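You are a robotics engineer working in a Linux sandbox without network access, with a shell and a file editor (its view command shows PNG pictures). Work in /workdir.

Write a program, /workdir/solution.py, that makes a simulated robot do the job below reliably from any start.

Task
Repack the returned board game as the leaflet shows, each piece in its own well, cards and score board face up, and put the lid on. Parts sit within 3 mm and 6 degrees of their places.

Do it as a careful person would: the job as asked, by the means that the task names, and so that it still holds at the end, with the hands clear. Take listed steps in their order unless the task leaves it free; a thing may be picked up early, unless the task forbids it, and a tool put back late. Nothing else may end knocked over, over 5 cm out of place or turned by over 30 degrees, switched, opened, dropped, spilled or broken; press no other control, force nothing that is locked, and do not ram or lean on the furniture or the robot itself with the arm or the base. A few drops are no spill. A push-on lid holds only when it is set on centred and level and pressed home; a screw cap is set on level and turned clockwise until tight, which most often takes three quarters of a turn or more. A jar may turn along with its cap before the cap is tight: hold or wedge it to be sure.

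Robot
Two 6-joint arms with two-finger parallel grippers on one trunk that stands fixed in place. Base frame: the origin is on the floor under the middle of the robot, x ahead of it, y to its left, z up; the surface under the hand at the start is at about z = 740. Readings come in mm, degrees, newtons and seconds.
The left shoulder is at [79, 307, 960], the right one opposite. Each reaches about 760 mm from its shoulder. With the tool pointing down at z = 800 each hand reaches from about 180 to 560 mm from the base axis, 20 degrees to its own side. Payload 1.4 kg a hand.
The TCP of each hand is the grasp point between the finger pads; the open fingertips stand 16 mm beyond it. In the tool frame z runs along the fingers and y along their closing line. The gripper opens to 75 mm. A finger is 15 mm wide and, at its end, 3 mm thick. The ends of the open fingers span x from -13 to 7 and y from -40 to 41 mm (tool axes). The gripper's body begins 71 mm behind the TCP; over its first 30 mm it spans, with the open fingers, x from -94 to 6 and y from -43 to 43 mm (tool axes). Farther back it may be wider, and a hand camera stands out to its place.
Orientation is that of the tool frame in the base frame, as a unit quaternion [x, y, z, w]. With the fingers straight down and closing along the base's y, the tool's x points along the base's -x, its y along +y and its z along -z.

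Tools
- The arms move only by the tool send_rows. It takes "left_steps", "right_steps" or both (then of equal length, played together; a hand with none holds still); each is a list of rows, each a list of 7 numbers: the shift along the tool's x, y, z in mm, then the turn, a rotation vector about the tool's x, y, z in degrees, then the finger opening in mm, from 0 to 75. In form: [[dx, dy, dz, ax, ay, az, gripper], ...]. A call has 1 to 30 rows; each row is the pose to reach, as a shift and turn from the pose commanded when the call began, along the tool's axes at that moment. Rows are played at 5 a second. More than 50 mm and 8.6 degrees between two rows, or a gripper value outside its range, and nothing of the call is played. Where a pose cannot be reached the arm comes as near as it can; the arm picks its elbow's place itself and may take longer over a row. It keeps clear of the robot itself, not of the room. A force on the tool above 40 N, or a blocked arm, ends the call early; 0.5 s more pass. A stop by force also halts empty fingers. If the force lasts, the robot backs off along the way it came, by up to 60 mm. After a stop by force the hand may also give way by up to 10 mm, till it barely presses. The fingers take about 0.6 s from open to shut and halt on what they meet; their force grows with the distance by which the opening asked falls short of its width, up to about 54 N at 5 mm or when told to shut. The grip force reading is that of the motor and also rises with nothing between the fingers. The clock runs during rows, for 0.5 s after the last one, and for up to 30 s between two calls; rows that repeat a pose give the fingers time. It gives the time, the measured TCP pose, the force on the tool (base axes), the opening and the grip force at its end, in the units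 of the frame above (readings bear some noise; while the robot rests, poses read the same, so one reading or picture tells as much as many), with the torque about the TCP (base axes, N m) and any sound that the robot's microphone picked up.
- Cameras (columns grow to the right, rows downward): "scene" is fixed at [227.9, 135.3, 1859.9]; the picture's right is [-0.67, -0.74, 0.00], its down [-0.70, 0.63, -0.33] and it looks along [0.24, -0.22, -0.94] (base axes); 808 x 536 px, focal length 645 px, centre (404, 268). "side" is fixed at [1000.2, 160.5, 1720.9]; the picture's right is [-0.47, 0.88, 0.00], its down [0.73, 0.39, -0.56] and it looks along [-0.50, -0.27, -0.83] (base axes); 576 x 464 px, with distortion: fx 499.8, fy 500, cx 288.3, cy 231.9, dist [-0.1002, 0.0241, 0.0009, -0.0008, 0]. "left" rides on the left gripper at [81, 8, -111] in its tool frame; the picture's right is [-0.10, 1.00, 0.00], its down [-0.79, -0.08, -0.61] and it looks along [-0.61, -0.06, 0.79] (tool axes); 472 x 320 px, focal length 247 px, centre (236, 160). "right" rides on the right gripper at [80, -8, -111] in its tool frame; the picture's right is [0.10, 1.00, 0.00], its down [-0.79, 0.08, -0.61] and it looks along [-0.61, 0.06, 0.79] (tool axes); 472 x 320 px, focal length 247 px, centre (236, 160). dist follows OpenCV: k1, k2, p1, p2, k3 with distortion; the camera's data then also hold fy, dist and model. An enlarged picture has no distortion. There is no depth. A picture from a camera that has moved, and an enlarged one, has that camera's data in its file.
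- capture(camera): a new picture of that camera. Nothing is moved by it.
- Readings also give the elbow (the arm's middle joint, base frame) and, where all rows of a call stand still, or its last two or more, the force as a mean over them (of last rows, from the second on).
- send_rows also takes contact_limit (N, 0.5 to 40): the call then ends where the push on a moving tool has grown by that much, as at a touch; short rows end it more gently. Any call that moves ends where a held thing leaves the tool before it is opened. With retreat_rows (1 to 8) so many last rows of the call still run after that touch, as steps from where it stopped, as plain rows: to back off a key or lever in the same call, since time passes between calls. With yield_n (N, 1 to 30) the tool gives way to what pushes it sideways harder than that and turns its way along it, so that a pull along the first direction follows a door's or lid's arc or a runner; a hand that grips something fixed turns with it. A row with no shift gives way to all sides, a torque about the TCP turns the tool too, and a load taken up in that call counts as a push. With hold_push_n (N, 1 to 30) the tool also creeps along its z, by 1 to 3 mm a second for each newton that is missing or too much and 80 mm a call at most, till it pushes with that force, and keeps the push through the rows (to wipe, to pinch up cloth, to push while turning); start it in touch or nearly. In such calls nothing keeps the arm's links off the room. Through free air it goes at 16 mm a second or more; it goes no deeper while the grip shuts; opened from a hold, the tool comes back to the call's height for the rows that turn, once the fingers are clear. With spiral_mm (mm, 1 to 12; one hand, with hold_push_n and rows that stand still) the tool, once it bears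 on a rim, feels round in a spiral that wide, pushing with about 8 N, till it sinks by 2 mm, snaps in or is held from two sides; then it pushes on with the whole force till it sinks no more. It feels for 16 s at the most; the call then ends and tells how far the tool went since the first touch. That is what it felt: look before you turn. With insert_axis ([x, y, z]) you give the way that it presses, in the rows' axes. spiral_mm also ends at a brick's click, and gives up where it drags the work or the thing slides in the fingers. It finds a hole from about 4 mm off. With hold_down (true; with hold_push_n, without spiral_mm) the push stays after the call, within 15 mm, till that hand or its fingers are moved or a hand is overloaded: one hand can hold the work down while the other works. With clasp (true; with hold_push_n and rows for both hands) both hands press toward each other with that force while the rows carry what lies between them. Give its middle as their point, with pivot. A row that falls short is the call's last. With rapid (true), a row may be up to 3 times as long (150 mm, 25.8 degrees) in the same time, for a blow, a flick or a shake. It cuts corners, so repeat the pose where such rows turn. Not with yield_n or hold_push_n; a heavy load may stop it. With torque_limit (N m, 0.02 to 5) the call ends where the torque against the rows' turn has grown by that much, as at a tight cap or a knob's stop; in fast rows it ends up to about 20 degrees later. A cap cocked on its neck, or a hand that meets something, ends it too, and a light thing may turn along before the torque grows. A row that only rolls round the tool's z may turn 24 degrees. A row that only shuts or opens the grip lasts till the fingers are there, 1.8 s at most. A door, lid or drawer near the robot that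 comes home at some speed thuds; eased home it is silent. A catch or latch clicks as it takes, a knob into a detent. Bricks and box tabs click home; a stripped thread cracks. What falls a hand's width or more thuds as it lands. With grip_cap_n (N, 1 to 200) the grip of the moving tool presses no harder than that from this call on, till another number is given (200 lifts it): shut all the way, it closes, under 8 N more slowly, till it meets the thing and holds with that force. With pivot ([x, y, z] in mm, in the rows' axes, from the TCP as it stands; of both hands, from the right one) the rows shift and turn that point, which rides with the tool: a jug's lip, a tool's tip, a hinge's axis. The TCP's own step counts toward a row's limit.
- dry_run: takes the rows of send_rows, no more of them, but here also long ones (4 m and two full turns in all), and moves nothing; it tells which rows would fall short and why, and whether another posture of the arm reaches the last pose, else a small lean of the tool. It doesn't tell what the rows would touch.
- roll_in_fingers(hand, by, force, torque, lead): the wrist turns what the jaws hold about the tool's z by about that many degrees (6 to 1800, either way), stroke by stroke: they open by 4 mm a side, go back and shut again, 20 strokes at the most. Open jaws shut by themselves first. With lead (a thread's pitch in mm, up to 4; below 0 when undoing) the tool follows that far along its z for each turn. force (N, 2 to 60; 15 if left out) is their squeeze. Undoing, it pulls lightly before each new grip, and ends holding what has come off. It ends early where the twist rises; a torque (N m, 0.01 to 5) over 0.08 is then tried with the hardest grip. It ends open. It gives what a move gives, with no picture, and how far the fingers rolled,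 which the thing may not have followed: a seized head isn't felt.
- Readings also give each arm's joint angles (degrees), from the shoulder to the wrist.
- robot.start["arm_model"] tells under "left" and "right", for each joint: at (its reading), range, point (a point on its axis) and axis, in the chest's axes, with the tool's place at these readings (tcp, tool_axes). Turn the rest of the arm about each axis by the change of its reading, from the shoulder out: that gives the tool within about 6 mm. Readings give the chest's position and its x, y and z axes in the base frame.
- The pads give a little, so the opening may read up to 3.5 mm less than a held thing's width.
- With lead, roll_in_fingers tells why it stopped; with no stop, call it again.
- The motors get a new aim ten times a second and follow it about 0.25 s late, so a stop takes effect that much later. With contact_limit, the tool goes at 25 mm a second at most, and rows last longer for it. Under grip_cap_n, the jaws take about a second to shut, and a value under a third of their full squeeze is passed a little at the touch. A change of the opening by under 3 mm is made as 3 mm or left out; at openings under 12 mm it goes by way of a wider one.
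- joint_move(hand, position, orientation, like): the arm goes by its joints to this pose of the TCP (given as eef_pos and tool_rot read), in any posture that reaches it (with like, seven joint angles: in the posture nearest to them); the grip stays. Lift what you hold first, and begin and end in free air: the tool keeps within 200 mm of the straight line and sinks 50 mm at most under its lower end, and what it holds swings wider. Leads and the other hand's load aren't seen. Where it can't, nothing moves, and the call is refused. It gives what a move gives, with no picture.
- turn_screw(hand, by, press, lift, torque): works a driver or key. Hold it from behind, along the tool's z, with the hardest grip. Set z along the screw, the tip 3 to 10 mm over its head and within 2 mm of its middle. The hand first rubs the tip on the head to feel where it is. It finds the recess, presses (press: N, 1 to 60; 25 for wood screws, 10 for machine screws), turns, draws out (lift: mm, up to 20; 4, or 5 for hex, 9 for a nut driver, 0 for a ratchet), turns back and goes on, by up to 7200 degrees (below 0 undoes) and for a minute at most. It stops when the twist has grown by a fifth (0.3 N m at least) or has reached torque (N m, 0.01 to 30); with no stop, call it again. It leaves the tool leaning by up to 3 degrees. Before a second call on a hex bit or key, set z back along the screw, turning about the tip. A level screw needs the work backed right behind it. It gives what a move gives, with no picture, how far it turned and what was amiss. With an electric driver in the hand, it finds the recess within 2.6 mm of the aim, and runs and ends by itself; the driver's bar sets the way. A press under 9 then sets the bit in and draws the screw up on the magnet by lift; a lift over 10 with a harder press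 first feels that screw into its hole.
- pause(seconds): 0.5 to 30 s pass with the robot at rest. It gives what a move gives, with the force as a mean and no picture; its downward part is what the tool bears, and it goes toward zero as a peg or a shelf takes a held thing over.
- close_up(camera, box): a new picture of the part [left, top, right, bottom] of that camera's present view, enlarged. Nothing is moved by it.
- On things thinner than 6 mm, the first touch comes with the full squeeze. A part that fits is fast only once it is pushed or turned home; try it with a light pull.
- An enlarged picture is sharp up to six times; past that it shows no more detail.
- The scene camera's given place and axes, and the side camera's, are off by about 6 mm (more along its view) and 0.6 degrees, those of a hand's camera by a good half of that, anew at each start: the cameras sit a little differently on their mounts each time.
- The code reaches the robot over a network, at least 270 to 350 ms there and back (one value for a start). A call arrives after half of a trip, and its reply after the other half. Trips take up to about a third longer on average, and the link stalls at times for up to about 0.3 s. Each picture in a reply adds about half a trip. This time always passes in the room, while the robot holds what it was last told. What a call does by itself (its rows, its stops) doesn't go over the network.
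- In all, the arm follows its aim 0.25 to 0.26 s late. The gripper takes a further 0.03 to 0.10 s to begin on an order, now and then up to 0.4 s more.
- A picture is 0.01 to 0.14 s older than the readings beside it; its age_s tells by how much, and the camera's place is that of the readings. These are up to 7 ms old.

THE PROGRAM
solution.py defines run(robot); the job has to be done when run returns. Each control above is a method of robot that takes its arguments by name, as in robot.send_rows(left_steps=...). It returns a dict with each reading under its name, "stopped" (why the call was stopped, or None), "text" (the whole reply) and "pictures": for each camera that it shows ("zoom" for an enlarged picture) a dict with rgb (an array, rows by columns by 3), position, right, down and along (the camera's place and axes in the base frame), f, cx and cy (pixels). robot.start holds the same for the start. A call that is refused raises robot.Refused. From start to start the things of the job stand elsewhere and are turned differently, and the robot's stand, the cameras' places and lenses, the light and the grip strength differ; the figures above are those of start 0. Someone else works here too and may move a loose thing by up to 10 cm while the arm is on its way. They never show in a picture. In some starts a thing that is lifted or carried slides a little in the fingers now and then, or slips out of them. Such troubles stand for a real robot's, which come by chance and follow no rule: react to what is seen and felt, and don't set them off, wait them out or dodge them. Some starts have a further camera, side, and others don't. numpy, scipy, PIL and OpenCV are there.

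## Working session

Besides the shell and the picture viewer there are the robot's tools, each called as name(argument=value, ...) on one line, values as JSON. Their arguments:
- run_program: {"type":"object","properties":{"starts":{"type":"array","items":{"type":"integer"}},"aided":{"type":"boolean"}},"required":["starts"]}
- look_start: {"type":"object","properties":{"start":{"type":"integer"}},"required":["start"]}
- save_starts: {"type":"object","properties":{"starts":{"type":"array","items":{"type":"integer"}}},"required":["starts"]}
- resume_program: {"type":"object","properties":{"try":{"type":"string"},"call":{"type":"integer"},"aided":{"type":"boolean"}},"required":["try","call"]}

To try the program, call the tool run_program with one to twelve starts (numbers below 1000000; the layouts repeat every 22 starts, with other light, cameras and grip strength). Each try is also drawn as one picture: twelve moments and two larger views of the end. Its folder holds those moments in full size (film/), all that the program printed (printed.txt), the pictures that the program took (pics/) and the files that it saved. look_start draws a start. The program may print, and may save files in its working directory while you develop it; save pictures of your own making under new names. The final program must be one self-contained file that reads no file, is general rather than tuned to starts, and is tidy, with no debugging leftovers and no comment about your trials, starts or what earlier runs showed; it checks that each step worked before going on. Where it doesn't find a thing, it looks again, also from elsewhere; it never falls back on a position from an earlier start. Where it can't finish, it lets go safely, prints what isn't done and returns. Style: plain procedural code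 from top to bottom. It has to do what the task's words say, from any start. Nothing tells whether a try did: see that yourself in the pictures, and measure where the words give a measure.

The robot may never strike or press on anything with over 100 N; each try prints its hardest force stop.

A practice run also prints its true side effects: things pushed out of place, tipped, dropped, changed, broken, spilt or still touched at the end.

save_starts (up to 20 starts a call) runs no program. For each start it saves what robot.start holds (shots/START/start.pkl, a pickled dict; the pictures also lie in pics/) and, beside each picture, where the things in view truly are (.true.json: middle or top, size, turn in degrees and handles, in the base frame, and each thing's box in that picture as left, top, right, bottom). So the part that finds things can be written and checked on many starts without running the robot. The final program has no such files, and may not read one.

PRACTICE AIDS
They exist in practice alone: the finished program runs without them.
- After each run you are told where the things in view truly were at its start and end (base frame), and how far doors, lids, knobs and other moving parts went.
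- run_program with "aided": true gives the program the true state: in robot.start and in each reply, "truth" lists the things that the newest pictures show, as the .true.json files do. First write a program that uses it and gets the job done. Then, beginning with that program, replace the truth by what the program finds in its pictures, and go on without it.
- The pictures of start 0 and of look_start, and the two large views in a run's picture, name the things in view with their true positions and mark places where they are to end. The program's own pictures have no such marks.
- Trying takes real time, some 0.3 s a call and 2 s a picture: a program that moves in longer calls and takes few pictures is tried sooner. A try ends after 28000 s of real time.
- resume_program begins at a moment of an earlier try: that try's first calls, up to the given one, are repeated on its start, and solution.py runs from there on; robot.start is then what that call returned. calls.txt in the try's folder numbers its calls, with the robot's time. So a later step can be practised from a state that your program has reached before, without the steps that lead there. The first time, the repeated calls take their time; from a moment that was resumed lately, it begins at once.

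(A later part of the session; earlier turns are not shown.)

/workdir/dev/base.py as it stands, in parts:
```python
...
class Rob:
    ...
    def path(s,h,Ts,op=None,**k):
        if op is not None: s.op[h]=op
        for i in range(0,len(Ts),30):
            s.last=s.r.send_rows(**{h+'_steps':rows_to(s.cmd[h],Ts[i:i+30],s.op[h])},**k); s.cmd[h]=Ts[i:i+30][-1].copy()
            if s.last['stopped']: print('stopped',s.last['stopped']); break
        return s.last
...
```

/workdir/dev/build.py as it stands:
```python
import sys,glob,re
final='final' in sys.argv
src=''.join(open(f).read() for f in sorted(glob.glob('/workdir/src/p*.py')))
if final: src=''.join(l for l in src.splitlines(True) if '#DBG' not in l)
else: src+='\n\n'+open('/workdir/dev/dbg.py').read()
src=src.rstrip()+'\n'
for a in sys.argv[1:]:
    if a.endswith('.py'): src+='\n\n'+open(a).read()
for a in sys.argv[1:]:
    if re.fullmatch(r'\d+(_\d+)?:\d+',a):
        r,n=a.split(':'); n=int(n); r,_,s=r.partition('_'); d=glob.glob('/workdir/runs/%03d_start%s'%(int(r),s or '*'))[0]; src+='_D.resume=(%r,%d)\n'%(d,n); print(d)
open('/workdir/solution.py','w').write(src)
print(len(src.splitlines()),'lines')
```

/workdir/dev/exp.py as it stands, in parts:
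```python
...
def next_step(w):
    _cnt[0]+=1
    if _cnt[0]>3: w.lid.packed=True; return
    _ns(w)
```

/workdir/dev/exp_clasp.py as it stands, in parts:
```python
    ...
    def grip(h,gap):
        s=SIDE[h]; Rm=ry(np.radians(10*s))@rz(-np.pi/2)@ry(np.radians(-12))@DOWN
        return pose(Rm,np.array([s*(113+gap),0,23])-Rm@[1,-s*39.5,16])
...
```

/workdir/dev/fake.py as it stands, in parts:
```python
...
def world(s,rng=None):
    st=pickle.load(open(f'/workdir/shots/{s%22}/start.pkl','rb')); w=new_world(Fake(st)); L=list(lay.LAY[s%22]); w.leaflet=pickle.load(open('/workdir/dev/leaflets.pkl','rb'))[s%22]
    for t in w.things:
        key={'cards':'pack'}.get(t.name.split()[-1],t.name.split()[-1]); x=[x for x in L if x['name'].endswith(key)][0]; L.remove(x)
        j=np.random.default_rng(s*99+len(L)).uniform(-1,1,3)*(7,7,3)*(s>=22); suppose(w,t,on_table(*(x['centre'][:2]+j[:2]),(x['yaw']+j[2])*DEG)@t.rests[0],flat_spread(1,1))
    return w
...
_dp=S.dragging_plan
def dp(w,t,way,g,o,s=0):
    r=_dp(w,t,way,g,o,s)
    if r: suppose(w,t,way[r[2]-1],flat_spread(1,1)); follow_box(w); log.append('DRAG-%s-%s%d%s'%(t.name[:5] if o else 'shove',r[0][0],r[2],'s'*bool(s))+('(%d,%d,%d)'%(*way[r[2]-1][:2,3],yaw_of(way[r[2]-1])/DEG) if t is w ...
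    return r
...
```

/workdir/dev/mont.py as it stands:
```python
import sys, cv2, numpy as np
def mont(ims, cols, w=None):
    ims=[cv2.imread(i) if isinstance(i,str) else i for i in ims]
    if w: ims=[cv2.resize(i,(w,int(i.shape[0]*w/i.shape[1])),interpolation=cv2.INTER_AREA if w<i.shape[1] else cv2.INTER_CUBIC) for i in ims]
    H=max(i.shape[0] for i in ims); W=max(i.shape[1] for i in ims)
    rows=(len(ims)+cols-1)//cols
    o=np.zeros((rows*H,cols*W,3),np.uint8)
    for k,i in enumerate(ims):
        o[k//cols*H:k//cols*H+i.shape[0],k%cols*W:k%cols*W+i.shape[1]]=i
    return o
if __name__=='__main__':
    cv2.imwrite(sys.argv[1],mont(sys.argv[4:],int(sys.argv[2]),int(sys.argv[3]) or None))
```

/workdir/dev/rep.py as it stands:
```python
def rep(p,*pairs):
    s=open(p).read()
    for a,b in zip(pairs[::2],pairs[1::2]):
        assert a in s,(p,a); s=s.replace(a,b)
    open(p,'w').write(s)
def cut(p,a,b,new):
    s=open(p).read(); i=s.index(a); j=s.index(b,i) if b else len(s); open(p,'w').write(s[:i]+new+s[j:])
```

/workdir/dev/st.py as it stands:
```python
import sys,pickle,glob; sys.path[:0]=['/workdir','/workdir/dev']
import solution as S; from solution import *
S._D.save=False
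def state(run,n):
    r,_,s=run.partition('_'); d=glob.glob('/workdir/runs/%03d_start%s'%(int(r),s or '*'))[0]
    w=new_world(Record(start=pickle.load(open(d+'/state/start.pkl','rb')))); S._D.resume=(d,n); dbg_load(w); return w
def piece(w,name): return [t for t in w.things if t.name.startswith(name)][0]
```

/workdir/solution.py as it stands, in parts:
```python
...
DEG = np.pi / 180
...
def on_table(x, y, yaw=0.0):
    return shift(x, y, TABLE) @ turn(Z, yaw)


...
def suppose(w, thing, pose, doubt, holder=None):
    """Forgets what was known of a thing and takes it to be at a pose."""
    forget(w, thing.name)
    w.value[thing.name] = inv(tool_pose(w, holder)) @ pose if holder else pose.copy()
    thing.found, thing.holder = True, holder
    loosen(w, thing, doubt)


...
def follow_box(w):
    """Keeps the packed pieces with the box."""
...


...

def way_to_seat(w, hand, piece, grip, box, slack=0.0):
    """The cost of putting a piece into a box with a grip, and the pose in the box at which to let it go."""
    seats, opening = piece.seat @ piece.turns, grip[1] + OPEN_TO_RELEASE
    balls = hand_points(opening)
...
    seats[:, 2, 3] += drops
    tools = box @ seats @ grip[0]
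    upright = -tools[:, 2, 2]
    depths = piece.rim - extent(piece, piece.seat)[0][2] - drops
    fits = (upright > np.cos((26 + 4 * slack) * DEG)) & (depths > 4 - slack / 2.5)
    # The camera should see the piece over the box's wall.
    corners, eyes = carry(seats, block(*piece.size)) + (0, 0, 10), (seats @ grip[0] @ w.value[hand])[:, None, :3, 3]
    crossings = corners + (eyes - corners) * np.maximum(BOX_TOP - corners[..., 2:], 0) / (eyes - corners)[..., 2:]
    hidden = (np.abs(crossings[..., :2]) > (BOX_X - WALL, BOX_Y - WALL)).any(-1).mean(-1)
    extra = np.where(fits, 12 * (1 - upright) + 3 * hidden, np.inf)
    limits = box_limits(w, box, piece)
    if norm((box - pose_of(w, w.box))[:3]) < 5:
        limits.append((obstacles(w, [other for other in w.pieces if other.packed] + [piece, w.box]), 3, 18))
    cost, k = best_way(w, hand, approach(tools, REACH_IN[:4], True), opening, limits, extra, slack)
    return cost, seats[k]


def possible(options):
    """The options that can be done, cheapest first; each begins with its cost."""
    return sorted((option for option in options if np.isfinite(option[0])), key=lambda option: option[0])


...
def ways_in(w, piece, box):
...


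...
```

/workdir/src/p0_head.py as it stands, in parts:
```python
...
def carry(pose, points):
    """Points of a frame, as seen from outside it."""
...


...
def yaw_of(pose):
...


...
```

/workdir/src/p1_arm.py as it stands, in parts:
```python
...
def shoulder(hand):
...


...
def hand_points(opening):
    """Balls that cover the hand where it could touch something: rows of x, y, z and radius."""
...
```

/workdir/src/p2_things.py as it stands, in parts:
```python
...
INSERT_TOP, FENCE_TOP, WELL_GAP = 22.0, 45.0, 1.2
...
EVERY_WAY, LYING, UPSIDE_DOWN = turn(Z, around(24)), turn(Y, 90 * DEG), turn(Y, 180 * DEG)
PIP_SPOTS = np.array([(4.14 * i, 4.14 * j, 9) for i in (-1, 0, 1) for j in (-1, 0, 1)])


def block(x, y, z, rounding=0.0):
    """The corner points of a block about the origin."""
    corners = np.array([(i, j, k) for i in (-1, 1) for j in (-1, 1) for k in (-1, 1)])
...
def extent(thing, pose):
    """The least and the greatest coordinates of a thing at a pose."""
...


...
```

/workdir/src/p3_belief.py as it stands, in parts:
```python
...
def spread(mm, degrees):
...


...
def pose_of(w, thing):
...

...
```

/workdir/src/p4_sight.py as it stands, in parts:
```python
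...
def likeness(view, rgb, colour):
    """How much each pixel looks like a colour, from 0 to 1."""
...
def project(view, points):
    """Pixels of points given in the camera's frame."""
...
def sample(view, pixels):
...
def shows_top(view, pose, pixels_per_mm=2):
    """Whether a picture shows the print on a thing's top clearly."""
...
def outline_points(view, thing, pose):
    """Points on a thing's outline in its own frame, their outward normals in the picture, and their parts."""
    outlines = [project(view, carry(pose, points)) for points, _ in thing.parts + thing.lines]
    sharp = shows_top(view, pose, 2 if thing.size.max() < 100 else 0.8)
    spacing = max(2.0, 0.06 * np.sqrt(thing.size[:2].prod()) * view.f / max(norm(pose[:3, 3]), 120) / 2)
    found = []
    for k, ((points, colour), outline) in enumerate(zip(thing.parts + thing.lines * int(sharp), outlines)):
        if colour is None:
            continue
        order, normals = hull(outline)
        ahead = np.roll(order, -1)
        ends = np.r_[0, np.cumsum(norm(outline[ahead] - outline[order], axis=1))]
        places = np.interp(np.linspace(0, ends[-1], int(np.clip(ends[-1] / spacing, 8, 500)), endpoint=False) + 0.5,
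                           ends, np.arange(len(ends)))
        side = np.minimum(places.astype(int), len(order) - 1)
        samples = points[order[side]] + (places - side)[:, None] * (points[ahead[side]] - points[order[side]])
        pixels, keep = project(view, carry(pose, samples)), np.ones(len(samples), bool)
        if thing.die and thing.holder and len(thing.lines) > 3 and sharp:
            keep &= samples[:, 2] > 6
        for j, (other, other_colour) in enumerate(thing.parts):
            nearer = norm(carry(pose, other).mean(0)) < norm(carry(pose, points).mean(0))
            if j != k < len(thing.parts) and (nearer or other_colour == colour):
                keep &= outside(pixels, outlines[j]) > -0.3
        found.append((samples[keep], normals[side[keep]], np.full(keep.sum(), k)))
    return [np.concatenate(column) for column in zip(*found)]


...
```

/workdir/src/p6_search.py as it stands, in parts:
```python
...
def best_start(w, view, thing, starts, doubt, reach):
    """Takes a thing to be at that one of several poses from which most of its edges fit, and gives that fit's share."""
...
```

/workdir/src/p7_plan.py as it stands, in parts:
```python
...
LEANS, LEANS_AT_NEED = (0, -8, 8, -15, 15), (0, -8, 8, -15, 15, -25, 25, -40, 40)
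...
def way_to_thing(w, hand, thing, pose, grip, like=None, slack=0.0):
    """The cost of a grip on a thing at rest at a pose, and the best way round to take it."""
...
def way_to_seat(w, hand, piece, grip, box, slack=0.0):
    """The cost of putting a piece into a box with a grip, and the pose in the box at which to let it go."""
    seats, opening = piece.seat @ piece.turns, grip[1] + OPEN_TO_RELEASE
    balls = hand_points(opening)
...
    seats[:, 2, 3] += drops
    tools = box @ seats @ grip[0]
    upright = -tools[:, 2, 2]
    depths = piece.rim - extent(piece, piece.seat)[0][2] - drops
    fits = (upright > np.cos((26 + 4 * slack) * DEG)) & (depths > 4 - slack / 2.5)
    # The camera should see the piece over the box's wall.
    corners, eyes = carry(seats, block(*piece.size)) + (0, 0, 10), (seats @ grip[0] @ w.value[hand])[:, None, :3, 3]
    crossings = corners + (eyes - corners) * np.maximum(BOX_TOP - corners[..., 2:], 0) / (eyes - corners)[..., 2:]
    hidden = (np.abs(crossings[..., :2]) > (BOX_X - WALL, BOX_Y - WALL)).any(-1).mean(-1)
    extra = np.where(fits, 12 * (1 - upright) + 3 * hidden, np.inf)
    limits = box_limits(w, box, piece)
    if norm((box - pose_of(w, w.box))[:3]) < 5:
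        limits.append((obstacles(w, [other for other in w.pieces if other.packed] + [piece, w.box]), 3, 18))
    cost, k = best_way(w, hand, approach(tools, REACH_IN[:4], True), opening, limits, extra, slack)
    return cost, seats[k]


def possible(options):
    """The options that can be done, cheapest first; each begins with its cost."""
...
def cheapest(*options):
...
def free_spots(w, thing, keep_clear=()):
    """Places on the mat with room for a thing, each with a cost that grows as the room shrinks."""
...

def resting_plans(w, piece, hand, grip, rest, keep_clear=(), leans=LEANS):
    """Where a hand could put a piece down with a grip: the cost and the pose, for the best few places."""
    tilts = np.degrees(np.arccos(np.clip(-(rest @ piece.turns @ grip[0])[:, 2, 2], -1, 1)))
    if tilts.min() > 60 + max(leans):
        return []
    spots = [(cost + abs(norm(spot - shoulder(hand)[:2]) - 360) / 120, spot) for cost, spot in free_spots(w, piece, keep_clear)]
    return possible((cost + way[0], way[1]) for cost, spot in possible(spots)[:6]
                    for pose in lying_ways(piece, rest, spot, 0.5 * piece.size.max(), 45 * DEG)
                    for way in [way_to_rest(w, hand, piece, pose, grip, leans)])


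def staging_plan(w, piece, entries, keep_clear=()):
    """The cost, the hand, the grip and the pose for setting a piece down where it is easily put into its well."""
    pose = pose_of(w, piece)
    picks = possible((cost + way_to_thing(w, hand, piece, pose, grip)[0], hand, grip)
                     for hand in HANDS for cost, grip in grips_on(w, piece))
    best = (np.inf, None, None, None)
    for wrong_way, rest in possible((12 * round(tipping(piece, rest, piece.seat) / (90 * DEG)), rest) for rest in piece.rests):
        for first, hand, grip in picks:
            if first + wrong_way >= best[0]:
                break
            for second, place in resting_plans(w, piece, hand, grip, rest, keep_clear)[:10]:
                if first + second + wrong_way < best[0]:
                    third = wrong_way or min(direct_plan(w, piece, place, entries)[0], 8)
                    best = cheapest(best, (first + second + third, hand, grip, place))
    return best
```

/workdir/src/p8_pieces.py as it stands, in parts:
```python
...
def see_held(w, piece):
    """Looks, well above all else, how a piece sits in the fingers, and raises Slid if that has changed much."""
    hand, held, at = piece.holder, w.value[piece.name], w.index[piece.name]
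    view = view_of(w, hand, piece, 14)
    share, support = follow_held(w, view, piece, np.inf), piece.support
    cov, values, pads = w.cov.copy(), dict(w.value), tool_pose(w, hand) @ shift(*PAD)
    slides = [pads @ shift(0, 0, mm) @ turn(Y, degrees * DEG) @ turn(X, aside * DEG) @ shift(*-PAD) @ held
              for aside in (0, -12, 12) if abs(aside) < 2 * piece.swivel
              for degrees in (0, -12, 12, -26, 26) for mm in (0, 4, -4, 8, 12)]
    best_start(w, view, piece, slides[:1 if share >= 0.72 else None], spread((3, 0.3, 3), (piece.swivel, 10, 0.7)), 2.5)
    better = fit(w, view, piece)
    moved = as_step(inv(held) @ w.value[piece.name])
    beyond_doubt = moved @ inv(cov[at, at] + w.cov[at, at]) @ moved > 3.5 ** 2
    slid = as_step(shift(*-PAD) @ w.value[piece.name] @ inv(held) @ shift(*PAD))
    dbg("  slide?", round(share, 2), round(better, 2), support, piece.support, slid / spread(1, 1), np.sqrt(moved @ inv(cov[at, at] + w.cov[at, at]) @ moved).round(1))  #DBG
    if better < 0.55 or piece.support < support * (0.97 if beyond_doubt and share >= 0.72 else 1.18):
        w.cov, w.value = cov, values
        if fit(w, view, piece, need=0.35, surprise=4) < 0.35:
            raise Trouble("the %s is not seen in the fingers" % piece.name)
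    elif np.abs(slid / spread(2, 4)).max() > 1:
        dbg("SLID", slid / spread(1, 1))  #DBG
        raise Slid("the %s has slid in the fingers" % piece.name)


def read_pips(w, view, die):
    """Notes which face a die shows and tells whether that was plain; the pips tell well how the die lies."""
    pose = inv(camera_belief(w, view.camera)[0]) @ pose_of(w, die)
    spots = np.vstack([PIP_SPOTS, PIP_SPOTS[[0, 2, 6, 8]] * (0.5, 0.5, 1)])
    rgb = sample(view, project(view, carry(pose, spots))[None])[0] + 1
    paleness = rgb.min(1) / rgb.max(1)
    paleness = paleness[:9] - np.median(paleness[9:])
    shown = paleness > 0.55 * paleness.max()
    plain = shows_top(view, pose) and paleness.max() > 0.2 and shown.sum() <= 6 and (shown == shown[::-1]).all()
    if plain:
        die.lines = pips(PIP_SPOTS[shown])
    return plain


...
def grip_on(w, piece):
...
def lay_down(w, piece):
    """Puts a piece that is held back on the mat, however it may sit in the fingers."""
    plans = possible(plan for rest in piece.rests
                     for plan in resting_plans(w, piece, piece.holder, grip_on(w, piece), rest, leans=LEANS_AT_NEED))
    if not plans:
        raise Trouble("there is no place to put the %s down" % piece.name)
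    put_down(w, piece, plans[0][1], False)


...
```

View /workdir/v/a.png

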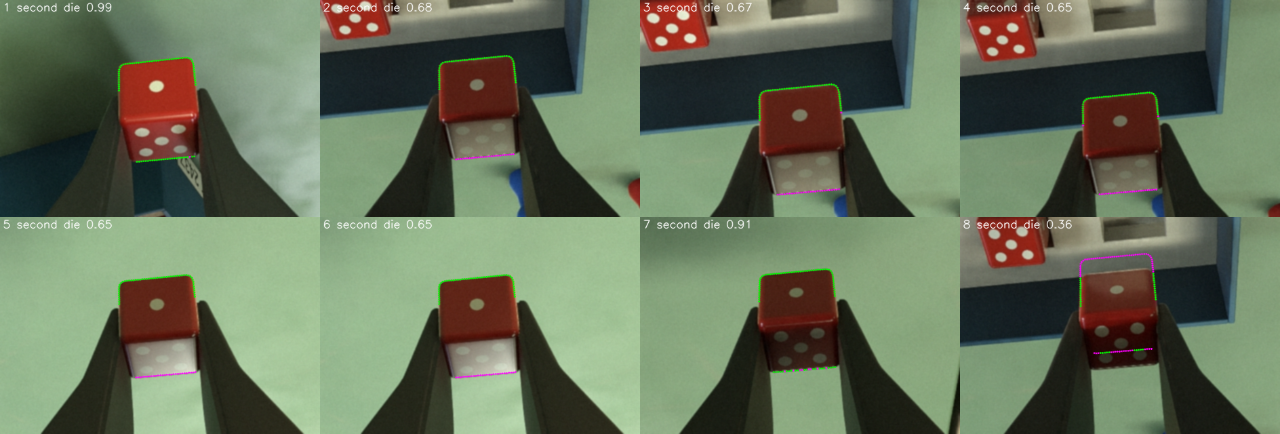

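```bash
cd /workdir; cat > dev/e.py <<'E'
from rep import *
rep('src/p2_things.py','''for j in (-1, 0, 1)])


def block''','''for j in (-1, 0, 1)])
BETWEEN_PIPS = PIP_SPOTS[[0, 2, 6, 8]] * (0.5, 0.5, 1)


def block''')
rep('src/p4_sight.py','''    sharp = shows_top(view, pose, 2 if thing.size.max() < 100 else 0.8)
''','''    sharp = shows_top(view, pose, 2 if thing.size.max() < 100 else 0.8)
    if thing.die:
        # Glare may wash the pips out.
        rgb = sample(view, project(view, carry(pose, BETWEEN_PIPS))[None])
        sharp = sharp and (likeness(view, rgb, "red") + likeness(view, rgb, "mat")).mean() > 0.3
''')
rep('src/p8_pieces.py','''    spots = np.vstack([PIP_SPOTS, PIP_SPOTS[[0, 2, 6, 8]] * (0.5, 0.5, 1)])
    rgb = sample(view, project(view, carry(pose, spots))[None])[0] + 1
''','''    rgb = sample(view, project(view, carry(pose, np.vstack([PIP_SPOTS, BETWEEN_PIPS])))[None])[0] + 1
''',
'''    best_start(w, view, piece, slides[:1 if share >= 0.72 else None], spread((3, 0.3, 3), (piece.swivel, 10, 0.7)), 2.5)
''','''    near = share >= (0.6 if piece.die else 0.72)
    best_start(w, view, piece, slides[:1 if near else None], spread((3, 0.3, 3), (piece.swivel, 10, 0.7)), 2.5)
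''','beyond_doubt and share >= 0.72 else','beyond_doubt and near else')
E
PYTHONPATH=dev python dev/e.py; python dev/build.py; cat dev/f.sh; (sh dev/f.sh "22 24 26 28 30 32 34 36 38 18 20" "23 25 27 29 31 33 35 37 39 19 21" 2>&1 | tail -30 | cut -c1-200)
```

```text
2552 lines
export OMP_NUM_THREADS=1 OPENBLAS_NUM_THREADS=1; cd /workdir
(timeout 550 python dev/fake.py $1 > /tmp/a 2>&1 & timeout 550 python dev/fake.py $2 > /tmp/b 2>&1; wait; cat /tmp/a /tmp/b | sed 's/ [a-z]*:[lr][-+][012]*0 / /g; s/ [a-z]*:[lr][-+][012]*0 / /g;s/ [a-z]*:[lr][-+][012]*0 / /g' | cut -c1-230)
Traceback (most recent call last):
  File "/workdir/dev/fake.py", line 36, in <module>
    try: next_step(w)
         ~~~~~~~~~^^^
  File "/workdir/solution.py", line 2448, in next_step
    return place_box(w)
  File "/workdir/solution.py", line 2143, in place_box
    if drag(w, w.box, [way], ([grip for grip, _ in w.box.grips], 20, 0)):
       ~~~~^^^^^^^^^^^^^^^^^^^^^^^^^^^^^^^^^^^^^^^^^^^^^^^^^^^^^^^^^^^^^
  File "/workdir/solution.py", line 1838, in drag
    plan = dragging_plan(w, thing, way, hold, slack)
  File "/workdir/dev/fake.py", line 27, in dp
    r=_dp(w,t,way,g,o,s)
TypeError: dragging_plan() takes 5 positional arguments but 6 were given
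Traceback (most recent call last):
  File "/workdir/dev/fake.py", line 36, in <module>
    try: next_step(w)
         ~~~~~~~~~^^^
  File "/workdir/solution.py", line 2448, in next_step
    return place_box(w)
  File "/workdir/solution.py", line 2143, in place_box
    if drag(w, w.box, [way], ([grip for grip, _ in w.box.grips], 20, 0)):
       ~~~~^^^^^^^^^^^^^^^^^^^^^^^^^^^^^^^^^^^^^^^^^^^^^^^^^^^^^^^^^^^^^
  File "/workdir/solution.py", line 1838, in drag
    plan = dragging_plan(w, thing, way, hold, slack)
  File "/workdir/dev/fake.py", line 27, in dp
    r=_dp(w,t,way,g,o,s)
TypeError: dragging_plan() takes 5 positional arguments but 6 were given
```

```bash
cd /workdir; sed -i 's/def dp(w,t,way,g,o,s=0)/def dp(w,t,way,g,s=0)/; s/def dp(w,t,way,g,o,s)/def dp(w,t,way,g,s)/; s/_dp(w,t,way,g,o,s)/_dp(w,t,way,g,s)/' dev/fake.py; sed -n 20,34p dev/fake.py | cut -c1-220; (sh dev/f.sh "22 24 26 28 30 32 34 36 38 18 20" "23 25 27 29 31 33 35 37 39 19 21" 2>&1 | tail -30 | cut -c1-200)
```

```text
def insert(w,p): p.packed=True; follow_box(w)
S.see_held=S.inspect=S.check_board=lambda *a:0
def drag_box(w,way,h,g): log.append('DRAG%s%d'%(h[0],len(way))); suppose(w,w.box,way[-1],flat_spread(1,1))
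def lift_lid_on(w,t): log.append('LID %.1f %s'%(clasp_plan(w,pose_of(w,w.lid))[0],list(t.values()))); w.lid.packed=True
class Pulled(Exception): pass
_dp=S.dragging_plan
def dp(w,t,way,g,s=0):
    r=_dp(w,t,way,g,s)
    if r: suppose(w,t,way[r[2]-1],flat_spread(1,1)); follow_box(w); log.append('DRAG-%s-%s%d%s'%(t.name[:5] if o else 'shove',r[0][0],r[2],'s'*bool(s))+('(%d,%d,%d)'%(*way[r[2]-1][:2,3],yaw_of(way[r[2]-1])/DEG) if t is w
    return r
S.pick_up,S.put_down,S.insert,S.lift_lid_on,S.press_lid,S.dragging_plan=pick_up,put_down,insert,lift_lid_on,(lambda w:0),dp
if __name__=='__main__':
  for s in map(int,sys.argv[1:]):
    w=world(s); log.clear(); t0=time.time()
    try:
Traceback (most recent call last):
  File "/workdir/dev/fake.py", line 36, in <module>
    try: next_step(w)
         ~~~~~~~~~^^^
  File "/workdir/solution.py", line 2448, in next_step
    return place_box(w)
  File "/workdir/solution.py", line 2143, in place_box
    if drag(w, w.box, [way], ([grip for grip, _ in w.box.grips], 20, 0)):
       ~~~~^^^^^^^^^^^^^^^^^^^^^^^^^^^^^^^^^^^^^^^^^^^^^^^^^^^^^^^^^^^^^
  File "/workdir/solution.py", line 1838, in drag
    plan = dragging_plan(w, thing, way, hold, slack)
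  File "/workdir/dev/fake.py", line 28, in dp
    if r: suppose(w,t,way[r[2]-1],flat_spread(1,1)); follow_box(w); log.append('DRAG-%s-%s%d%s'%(t.name[:5] if o else 'shove',r[0][0],r[2],'s'*bool(s))+('(%d,%d,%d)'%(*way[r[2]-1][:2,3],yaw_of(way[r[2
                                                                                                               ^
NameError: name 'o' is not defined
Traceback (most recent call last):
  File "/workdir/dev/fake.py", line 36, in <module>
    try: next_step(w)
         ~~~~~~~~~^^^
  File "/workdir/solution.py", line 2448, in next_step
    return place_box(w)
  File "/workdir/solution.py", line 2143, in place_box
    if drag(w, w.box, [way], ([grip for grip, _ in w.box.grips], 20, 0)):
       ~~~~^^^^^^^^^^^^^^^^^^^^^^^^^^^^^^^^^^^^^^^^^^^^^^^^^^^^^^^^^^^^^
  File "/workdir/solution.py", line 1838, in drag
    plan = dragging_plan(w, thing, way, hold, slack)
  File "/workdir/dev/fake.py", line 28, in dp
    if r: suppose(w,t,way[r[2]-1],flat_spread(1,1)); follow_box(w); log.append('DRAG-%s-%s%d%s'%(t.name[:5] if o else 'shove',r[0][0],r[2],'s'*bool(s))+('(%d,%d,%d)'%(*way[r[2]-1][:2,3],yaw_of(way[r[2
                                                                                                               ^
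NameError: name 'o' is not defined
```

```bash
cd /workdir; sed -i "s/t.name\[:5\] if o else/t.name[:5] if g[1] or g[2] else/" dev/fake.py; (sh dev/f.sh "22 24 26 28 30 32 34 36 38 18 20" "23 25 27 29 31 33 35 37 39 19 21" 2>&1 | tail -30 | cut -c1-230)
```

```text
22 28s [310.   0.] fir:r+0> DRAG-box-r30 DRAG-box-l50 ora:r+54> tim:l+54>^ blu:l+32> DRAG-shove-r50(539,-356,87) DRAG-lid-r50(490,-60,90) LID 0.5 [12, 12]
24 17s [310.   0.] gre:l+0> red:l+0> DRAG-box-l50 tim:l+54>^ sec:l+32> DRAG-lid-r50(490,-60,-90) LID 0.5 [12, 12]
26 19s [310. -40.] tub:r+0> DRAG-box-r50 tim:l+54>^ fir:r+42> sec:l+49> sco:r+0> DRAG-lid-r50(490,-60,-90) LID 0.5 [12, 12]
28 24s [310. -80.] gre:r+0> DRAG-box-r50 pur:l+42> tub:r+42> tim:l-45>^ yel:l+42> sco:r+10> DRAG-lid-r50(636,-475,62) DRAG-lid-r50(490,-350,62) DRAG-shove-r50(518,-224,91) DRAG-lid-r50(490,-60,90) LID 0.5 [12, 12]
30 26s [310.   0.] tim:r+54>^ DRAG-box-r46 DRAG-box-l50 pur:l+42> tub:r+54> fir:l+32> red:r+54> DRAG-shove-r50(556,-242,-91) DRAG-lid-r50(490,-60,-90) LID 0.5 [12, 12]
32 10s [310. -40.] DRAG-box-r50 ora:r+49> tim:l+54>^ sco:r+0 DRAG-lid-r50(612,-420,13) DRAG-shove-r50(640,-481,37) DRAG-lid-r50(490,-350,37) DRAG-shove-r50(585,-196,79) DRAG-lid-r50(490,-60,89) LID 0.5 [12, 12]
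34 10s [310. -40.] DRAG-box-l50 tim:l-45>^ fir:l+54> sec:l+49> gre:l+32> red:l+32> yel:l+42> DRAG-lid-r50(490,-60,90) LID 0.5 [12, 12]
36 62s [310.   0.] ora:l+0> red:l+0> blu:r+20> sco:r+0> DRAG-box-l44 DRAG-box-l50 tub:l+0> tub:l+0> tub:l+0> tub:l+0> tub:l+0> tub:l+0> tub:l+0> tub:l+0> tub:l+0> tub:l+0> tub:l+0> tub:l+0> tub:l+0> tub:l+0> tub:l+0> tub:l+0> tub:
38 13s [310.   0.] blu:l+0> DRAG-box-r50 tub:r+32> tim:l+54>^ fir:r+42> DRAG-secon-l50 sec:l+42> gre:l+42> DRAG-lid-r50(490,-60,-90) LID 0.5 [12, 12]
18 22s [310. -80.] DRAG-box-l50 pur:l+32> tub:l+0> tub:l+0> tub:l+0> tub:l+0> tub:l+0> tub:l+0> tub:l+0> tub:l+0> tub:l+0> tub:l+0> tub:l+0> tub:l+0> tub:l+0> tub:l+0> tub:l+0> tub:l+0> tub:l+0> tub:l+0> tub:l+0> tub:l+0> tub:l+0>
20 24s [310.   0.] sec:l+0> red:r+0> sco:r-10> DRAG-box-r50 tub:r+54> tim:l+54>^ yel:r+42> DRAG-lid-r50(490,-60,-90) LID 0.5 [12, 12]
23 27s [310.   0.] fir:r+0> sec:r+0> yel:l+0> DRAG-box-r50 tub:r+42> tim:l-36>^ sco:r+0 DRAG-lid-r50(591,-424,-60) DRAG-lid-r50(490,-350,-60) DRAG-shove-r50(574,-329,-92) DRAG-lid-r50(490,-60,-90) LID 0.5 [12, 12]
25 27s [310.   0.] DRAG-box-r50 DRAG-orang-l50 ora:l+42> tub:l+32> tub:l+0> tub:l+0> tub:l+0> tub:l+0> tub:l+0> tub:l+0> tub:l+0> tub:l+0> tub:l+0> tub:l+0> tub:l+0> tub:l+0> tub:l+0> tub:l+0> tub:l+0> tub:l+0> tub:l+0> tub:l+0> t
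27 29s [310.   0.] sco:r+0> DRAG-box-r50 tub:l+32> tub:l+0> tub:l+0> tub:l+0> tub:l+0> tub:l+0> tub:l+0> tub:l+0> tub:l+0> tub:l+0> tub:l+0> tub:l+0> tub:l+0> tub:l+0> tub:l+0> tub:l+0> tub:l+0> tub:l+0> tub:l+0> tub:l+0> tub:l+0>
29 22s [310. -40.] sec:r+0> red:l+0> DRAG-box-r50 DRAG-orang-l50 ora:l+42> tim:r+54>^ sco:r-10 DRAG-lid-r50(490,-60,-90) LID 0.5 [12, 12]
31 24s [310.   0.] DRAG-box-r50 tub:l+32> tub:l+0> tub:l+0> tub:l+0> tub:l+0> tub:l+0> tub:l+0> tub:l+0> tub:l+0> tub:l+0> tub:l+0> tub:l+0> tub:l+0> tub:l+0> tub:l+0> tub:l+0> tub:l+0> tub:l+0> tub:l+0> tub:l+0> tub:l+0> tub:l+0>
33 19s [310.  40.] gre:l+0> blu:l+0> DRAG-box-l50 ora:l+32> pur:l+42> tub:r+58> tim:l+58>^ fir:r+20> DRAG-lid-r50(490,-60,-90) LID 0.5 [12, 12]
35 28s [310.   0.] DRAG-box-r50 tub:l+58> tub:l+0> tub:l+0> tub:l+0> tub:l+0> tub:l+0> tub:l+0> tub:l+0> tub:l+0> tub:l+0> tub:l+0> tub:l+0> tub:l+0> tub:l+0> tub:l+0> tub:l+0> tub:l+0> tub:l+0> tub:l+0> tub:l+0> tub:l+0> tub:l+0>
37 8s [310.   0.] DRAG-box-r50 tim:l+54>^ gre:l+32> red:l+58> DRAG-lid-r50(490,-60,90) LID 0.5 [12, 12]
39 17s [310. -80.] tim:l+58>^ DRAG-box-r50 ora:r+42> pur:l+42> tub:l+20> fir:l+20> yel:l+42> sco:r+20> DRAG-shove-r50(657,-484,-124) DRAG-lid-r50s(490,-350,-124) DRAG-shove-r50(534,-198,-88) DRAG-lid-r50(490,-60,-89) LID 0.5 [12, 
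19 15s [310.   0.] sec:l+0> DRAG-box-r50 ora:l+42> tim:r+54>^ sco:r+10 DRAG-lid-r50(490,-60,-90) LID 0.5 [12, 12]
21 47s [310.   0.] yel:r+0> sco:r-10> DRAG-box-l31 DRAG-box-l50 DRAG-orang-l50 ora:l+42> tub:l+0> tub:l+0> tub:l+0> tub:l+0> tub:l+0> tub:l+0> tub:l+0> tub:l+0> tub:l+0> tub:l+0> tub:l+0> tub:l+0> tub:l+0> tub:l+0> tub:l+0> tub:l+
```

```bash
cd /workdir; cat > dev/tt.py <<'E'
from st import *
import re
w=state('44_38',97)
src=open('/workdir/solution.py').read()
f=src[src.index('def way_to_seat'):src.index('def possible')]
for gap in (1.2,2,3,5):
  exec(f.replace('INSERT_TOP + 1.2','INSERT_TOP + %f'%gap),S.__dict__)
  for yaw in (90,-90):
    box=on_table(310,0,yaw*DEG); suppose(w,w.box,box,spread(1,1)); out=[]
    for p in w.pieces: p.packed=False; suppose(w,p,on_table(700,600)@p.rests[0],spread(1,1))
    for p in w.pieces:
        e=S.ways_in(w,p,box); out.append('%s:%d/%.1f'%(p.name[:3],len(e),e[0][0] if e else 99)); p.packed=True; follow_box(w)
    print(gap,yaw,*out)
E
python dev/tt.py
```

```text
1.2 90 ora:7/0.0 pur:16/0.0 tub:6/0.2 tim:8/0.0 fir:6/0.8 sec:5/0.9 gre:7/0.0 red:9/0.0 blu:10/0.0 yel:10/0.0 sco:10/0.0
1.2 -90 ora:7/0.0 pur:17/0.0 tub:4/0.2 tim:8/0.0 fir:8/0.2 sec:8/0.6 gre:10/0.0 red:10/0.0 blu:10/0.0 yel:10/0.0 sco:8/0.0
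2 90 ora:7/0.0 pur:16/0.0 tub:8/0.2 tim:6/0.0 fir:6/0.8 sec:5/0.9 gre:7/0.0 red:10/0.0 blu:10/0.0 yel:10/0.0 sco:10/0.0
2 -90 ora:7/0.0 pur:17/0.0 tub:5/0.2 tim:6/0.0 fir:10/0.2 sec:9/0.5 gre:10/0.0 red:10/0.0 blu:10/0.0 yel:10/0.0 sco:8/0.0
3 90 ora:2/0.0 pur:8/0.0 tub:8/0.2 tim:3/0.0 fir:7/0.8 sec:6/0.8 gre:7/0.0 red:10/0.0 blu:10/0.0 yel:10/0.0 sco:10/0.0
3 -90 ora:2/0.0 pur:8/0.0 tub:6/0.2 tim:3/0.0 fir:10/0.2 sec:9/0.4 gre:10/0.0 red:10/0.0 blu:10/0.0 yel:10/0.0 sco:8/0.0
5 90 ora:0/99.0 pur:0/99.0 tub:9/0.2 tim:0/99.0 fir:0/99.0 sec:0/99.0 gre:8/0.0 red:10/0.0 blu:10/0.0 yel:10/0.0 sco:10/0.0
5 -90 ora:0/99.0 pur:0/99.0 tub:8/0.2 tim:0/99.0 fir:0/99.0 sec:0/99.0 gre:10/0.0 red:10/0.0 blu:10/0.0 yel:10/0.0 sco:8/0.0
```

```bash
cd /workdir; cat > dev/tt.py <<'E'
import sys; sys.path[:0]=['/workdir','/workdir/dev']
from fake import *
w=world(31)
for k in range(7):
    try: next_step(w)
    except Pulled: pass
p=w.pieces[2]; print(log, pose_of(w,p)[:3,3], pose_of(w,w.box)[:3,3], yaw_of(pose_of(w,w.box))/DEG)
e=ways_in(w,p,pose_of(w,w.box)); print([(round(c,1),h,round(np.degrees(np.arccos(-g[0][2,2])))) for c,h,g in e])
for c,h,g in e: print(way_to_thing(w,h,p,pose_of(w,p),g)[0])
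E
python dev/tt.py 2>&1 | tail -12
```

```text
['DRAG-box-r50', 'ora:l+0', 'pur:l+0', 'tub:l+32', '>', 'tub:l+0', '>', 'tub:l+0', '>', 'tub:l+0', '>'] [410. 360. 753.] [310.   0. 740.] -89.99999999999997
[(np.float64(0.2), 'right', 10), (np.float64(0.8), 'right', 0), (np.float64(0.9), 'right', 20), (np.float64(1.7), 'right', 10)]
inf
inf
inf
inf
```

```bash
cd /workdir; cat > dev/e.py <<'E'
from rep import *
rep('src/p7_plan.py',
'''    balls = hand_points(opening)
    drops = np.maximum(0, INSERT_TOP + 1.2 - (carry(seats @ grip[0], balls[:, :3])[..., 2] - balls[:, 3]).min(1))
''','''    balls, depth = hand_points(opening), piece.rim - extent(piece, piece.seat)[0][2]
    # The fingertips stay above the insert, the nearer to it the shallower the well is.
    lowest = (carry(seats @ grip[0], balls[:, :3])[..., 2] - balls[:, 3]).min(1)
    drops = np.maximum(0, INSERT_TOP + np.clip(depth / 8, 1.2, 2) - lowest)
''','''    depths = piece.rim - extent(piece, piece.seat)[0][2] - drops
''','','(depths > 4 - slack / 2.5)','(depth - drops > 4 - slack / 2.5)',
'''def resting_plans(w, piece, hand, grip, rest, keep_clear=(), leans=LEANS):
    """Where a hand could put a piece down with a grip: the cost and the pose, for the best few places."""
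''','''def resting_plans(w, piece, hand, grip, rest, taker, keep_clear=(), leans=LEANS):
    """Where a hand could put a piece down for the hand that takes it next: the cost and the pose of the best few places."""
''',
'''    spots = [(cost + abs(norm(spot - shoulder(hand)[:2]) - 360) / 120, spot) for cost, spot in free_spots(w, piece, keep_clear)]
''','''    spots = [(cost + max(abs(norm(spot - shoulder(either)[:2]) - 360) for either in (hand, taker)) / 120, spot)
             for cost, spot in free_spots(w, piece, keep_clear)]
''',
'''            for second, place in resting_plans(w, piece, hand, grip, rest, keep_clear)[:10]:
''','''            taker = cheapest((np.inf, hand), *((cost + 2 * (other != hand), other) for cost, other, _ in entries))[1]
            for second, place in resting_plans(w, piece, hand, grip, rest, taker, keep_clear)[:10]:
''')
rep('src/p8_pieces.py','''    plans = possible(plan for rest in piece.rests
                     for plan in resting_plans(w, piece, piece.holder, grip_on(w, piece), rest, leans=LEANS_AT_NEED))
''','''    hand, grip = piece.holder, grip_on(w, piece)
    plans = possible(plan for rest in piece.rests for plan in resting_plans(w, piece, hand, grip, rest, hand, (), LEANS_AT_NEED))
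''')
E
PYTHONPATH=dev python dev/e.py; python dev/build.py;  (sh dev/f.sh "22 24 26 28 30 32 34 36 38 18 20" "23 25 27 29 31 33 35 37 39 19 21" 2>&1 | tail -30 | cut -c1-230)
```

```text
2555 lines
22 28s [310.   0.] fir:r+0> DRAG-box-r30 DRAG-box-l50 ora:r+54> tim:l+54>^ blu:l+32> DRAG-shove-r50(539,-356,87) DRAG-lid-r50(490,-60,90) LID 0.5 [12, 12]
24 17s [310.   0.] gre:l+0> red:l+0> DRAG-box-l50 tim:l+54>^ sec:l+32> DRAG-lid-r50(490,-60,-90) LID 0.5 [12, 12]
26 19s [310. -40.] tub:r+0> DRAG-box-r50 tim:l+54>^ fir:r+42> sec:l+49> sco:r+0> DRAG-lid-r50(490,-60,-90) LID 0.5 [12, 12]
28 23s [310. -80.] gre:r+0> DRAG-box-r50 pur:l+42> tub:r+42> tim:l-45>^ yel:l+42> sco:r+10> DRAG-lid-r50(636,-475,62) DRAG-lid-r50(490,-350,62) DRAG-shove-r50(518,-224,91) DRAG-lid-r50(490,-60,90) LID 0.5 [12, 12]
30 26s [310.   0.] tim:r+54>^ DRAG-box-r46 DRAG-box-l50 pur:l+42> tub:l+32> fir:l+32> red:r+54> DRAG-shove-r50(556,-242,-91) DRAG-lid-r50(490,-60,-90) LID 0.5 [12, 12]
32 9s [310. -40.] DRAG-box-r50 ora:r+49> tim:l+54>^ sco:r+0 DRAG-lid-r50(612,-420,13) DRAG-shove-r50(640,-481,37) DRAG-lid-r50(490,-350,37) DRAG-shove-r50(585,-196,79) DRAG-lid-r50(490,-60,89) LID 0.5 [12, 12]
34 10s [310. -40.] DRAG-box-l50 tim:l-45>^ fir:l+54> sec:l+49> gre:l+32> red:l+32> yel:l+42> DRAG-lid-r50(490,-60,90) LID 0.5 [12, 12]
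36 46s [310.   0.] ora:l+0> red:l+0> blu:r+20> sco:r+0> DRAG-box-l44 DRAG-box-l50 tim:l-45>^ gre:l+42> DRAG-lid-r50(490,-60,-90) LID 0.5 [12, 12]
38 12s [310.   0.] blu:l+0> DRAG-box-r50 tim:l+54>^ fir:r+42> DRAG-secon-l50 sec:l+42> gre:l+42> DRAG-lid-r50(490,-60,-90) LID 0.5 [12, 12]
18 12s [310. -80.] DRAG-box-l50 pur:l+32> tim:l+54>^ red:l+42> DRAG-lid-r50(490,-60,-90) LID 0.5 [12, 12]
20 22s [310.   0.] sec:l+0> red:r+0> sco:r-10> DRAG-box-r50 tub:r+54> tim:l+54>^ yel:r+42> DRAG-lid-r50(490,-60,-90) LID 0.5 [12, 12]
23 27s [310.   0.] fir:r+0> sec:r+0> yel:l+0> DRAG-box-r50 tub:r+42> tim:l-36>^ sco:r+0 DRAG-lid-r50(591,-424,-60) DRAG-lid-r50(490,-350,-60) DRAG-shove-r50(574,-329,-92) DRAG-lid-r50(490,-60,-90) LID 0.5 [12, 12]
25 11s [310.   0.] DRAG-box-r50 DRAG-orang-l50 ora:l+42> tim:l-45>^ red:l+32> DRAG-lid-r50(490,-60,-90) LID 0.5 [12, 12]
27 14s [310.   0.] sco:r+0> DRAG-box-r50 tub:l+32> tim:l-45>^ gre:l+32> blu:l+42> DRAG-lid-r50(490,-60,-90) LID 0.5 [12, 12]
29 22s [310. -40.] sec:r+0> red:l+0> DRAG-box-r50 DRAG-orang-l50 ora:l+42> tim:r+54>^ sco:r-10 DRAG-lid-r50(490,-60,-90) LID 0.5 [12, 12]
31 12s [310.   0.] DRAG-box-r50 tub:l+32> tim:l+54>^ fir:r+49> sec:l+20> red:r+49> sco:r+0> DRAG-lid-r50(490,-60,-90) LID 0.5 [12, 12]
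33 18s [310.  40.] gre:l+0> blu:l+0> DRAG-box-l50 ora:l+32> pur:l+42> tim:l+58>^ fir:r+20> DRAG-lid-r50(490,-60,-90) LID 0.5 [12, 12]
35 10s [310.   0.] DRAG-box-r50 tub:l+58> tim:l-45>^ fir:r+42> sec:r+54> gre:l+32> DRAG-lid-r50(490,-60,-90) LID 0.5 [12, 12]
37 9s [310.   0.] DRAG-box-r50 tim:l+54>^ gre:l+32> red:l+58> DRAG-lid-r50(490,-60,90) LID 0.5 [12, 12]
39 17s [310. -80.] tim:l+58>^ DRAG-box-r50 ora:r+42> pur:l+42> fir:l+20> yel:l+42> sco:r+20> DRAG-shove-r50(657,-484,-124) DRAG-lid-r50s(490,-350,-124) DRAG-shove-r50(534,-198,-88) DRAG-lid-r50(490,-60,-89) LID 0.5 [12, 12]
19 15s [310.   0.] sec:l+0> DRAG-box-r50 ora:l+42> tim:r+54>^ sco:r+10 DRAG-lid-r50(490,-60,-90) LID 0.5 [12, 12]
21 29s [310.   0.] yel:r+0> sco:r-10> DRAG-box-l31 DRAG-box-l50 DRAG-orang-l50 ora:l+42> tim:l+54>^ sco:r+0 DRAG-lid-r50(490,-60,-90) LID 0.5 [12, 12]
```

```bash
cd /workdir; cat > dev/e.py <<'E'
from rep import *
rep('src/p7_plan.py',
'''            for second, place in resting_plans(w, piece, hand, grip, rest, taker, keep_clear)[:10]:
''','''            for second, place in (plan for taker in dict.fromkeys((taker, hand))
                                  for plan in resting_plans(w, piece, hand, grip, rest, taker, keep_clear)[:10]):
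''')
E
PYTHONPATH=dev python dev/e.py; python dev/build.py;  (sh dev/f.sh "22 29 30 36 21" "25 27 31 35 33 18" 2>&1 | tail -30 | cut -c1-230)
```

```text
2556 lines
22 28s [310.   0.] fir:r+0> DRAG-box-r30 DRAG-box-l50 ora:r+54> tim:l+54>^ blu:l+32> DRAG-shove-r50(539,-356,87) DRAG-lid-r50(490,-60,90) LID 0.5 [12, 12]
29 22s [310. -40.] sec:r+0> red:l+0> DRAG-box-r50 DRAG-orang-l50 ora:l+42> tim:r+54>^ sco:r-10 DRAG-lid-r50(490,-60,-90) LID 0.5 [12, 12]
30 27s [310.   0.] tim:r+54>^ DRAG-box-r46 DRAG-box-l50 pur:l+42> tub:l+32> fir:l+32> red:r+54> DRAG-shove-r50(556,-242,-91) DRAG-lid-r50(490,-60,-90) LID 0.5 [12, 12]
36 47s [310.   0.] ora:l+0> red:l+0> blu:r+20> sco:r+0> DRAG-box-l44 DRAG-box-l50 tim:l-45>^ gre:l+42> DRAG-lid-r50(490,-60,-90) LID 0.5 [12, 12]
21 32s [310.   0.] yel:r+0> sco:r-10> DRAG-box-l31 DRAG-box-l50 DRAG-orang-l50 ora:l+42> tim:l+54>^ sco:r+0 DRAG-lid-r50(490,-60,-90) LID 0.5 [12, 12]
25 12s [310.   0.] DRAG-box-r50 DRAG-orang-l50 ora:l+42> tim:l-45>^ red:l+32> DRAG-lid-r50(490,-60,-90) LID 0.5 [12, 12]
27 14s [310.   0.] sco:r+0> DRAG-box-r50 tub:l+32> tim:l-45>^ gre:l+32> blu:l+42> DRAG-lid-r50(490,-60,-90) LID 0.5 [12, 12]
31 12s [310.   0.] DRAG-box-r50 tub:l+32> tim:l+54>^ fir:r+49> sec:l+20> red:r+49> sco:r+0> DRAG-lid-r50(490,-60,-90) LID 0.5 [12, 12]
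35 10s [310.   0.] DRAG-box-r50 tub:l+58> tim:l-45>^ fir:r+42> sec:r+54> gre:l+32> DRAG-lid-r50(490,-60,-90) LID 0.5 [12, 12]
33 19s [310.  40.] gre:l+0> blu:l+0> DRAG-box-l50 ora:l+32> pur:l+42> tim:l+58>^ fir:r+20> DRAG-lid-r50(490,-60,-90) LID 0.5 [12, 12]
18 12s [310. -80.] DRAG-box-l50 pur:l+32> tim:l+54>^ red:l+42> DRAG-lid-r50(490,-60,-90) LID 0.5 [12, 12]
```

```bash
cd /workdir; cat > dev/tt.py <<'E'
from st import *
w=state('44_29',118); p=w.pieces[0]; print(pose_of(w,p)[:3,3], yaw_of(pose_of(w,p))/DEG)
e=ways_in(w,p,pose_of(w,w.box)); c,h,g,pl=staging_plan(w,p,e); print(c,h,g and np.degrees(np.arccos(-g[0][2,2])))
from fake import *
w=world(29); p=w.pieces[0]; print(pose_of(w,p)[:3,3], yaw_of(pose_of(w,p))/DEG)
E
python dev/tt.py 2>&1 | tail -12
```

```text
[656.49  89.45 748.98] 49.923044515957365
2.285654453945578 left 42.0
[668.59  78.13 749.  ] -130.073293500925
```

```bash
cd /workdir && ls src dev && wc -l src/*.py && python dev/build.py && wc -l solution.py && ls runs | tail -8
```

```text
dev:
__pycache__
base.py
boxviews.pkl
build.py
dbg.py
e.py
exp.py
exp_clasp.py
exp_die.py
exp_fric.py
exp_pull.py
f.sh
fake.py
far.py
fit1.pkl
fr.py
fr2.py
fr3.py
geo1.py
h18.py
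jt.py
kin0.py
kin1.pkl
lay.py
layouts.pkl
leaf.py
leaflets.pkl
log.sh
m.sh
mont.py
o1.py
o2.py
o3.py
o4.py
o5.py
o6.py
o7.py
o8.py
o9.py
pic.py
plot.py
r1.py
r2.py
r3.py
r4.py
refit.py
rep.py
run_a.py
run_b.py
st.py
stop.py
t1.py
t2.py
t3.py
t4.py
t5.py
t6.py
tab.py
truecam.pkl
truecam.py
tt.py
vis0.py
x.py

src:
p0_head.py
p1_arm.py
p2_things.py
p3_belief.py
p4_sight.py
p5_motion.py
p6_search.py
p7_plan.py
p8_pieces.py
p9_box.py
pz_run.py
   105 src/p0_head.py
   114 src/p1_arm.py
   177 src/p2_things.py
   153 src/p3_belief.py
   352 src/p4_sight.py
   263 src/p5_motion.py
   326 src/p6_search.py
   173 src/p7_plan.py
   436 src/p8_pieces.py
   314 src/p9_box.py
    81 src/pz_run.py
  2494 total
2556 lines
2556 solution.py
044_start39
044_start43
044_start50
045_start38
046_start32
047_start39
048_start39
049_start39
```

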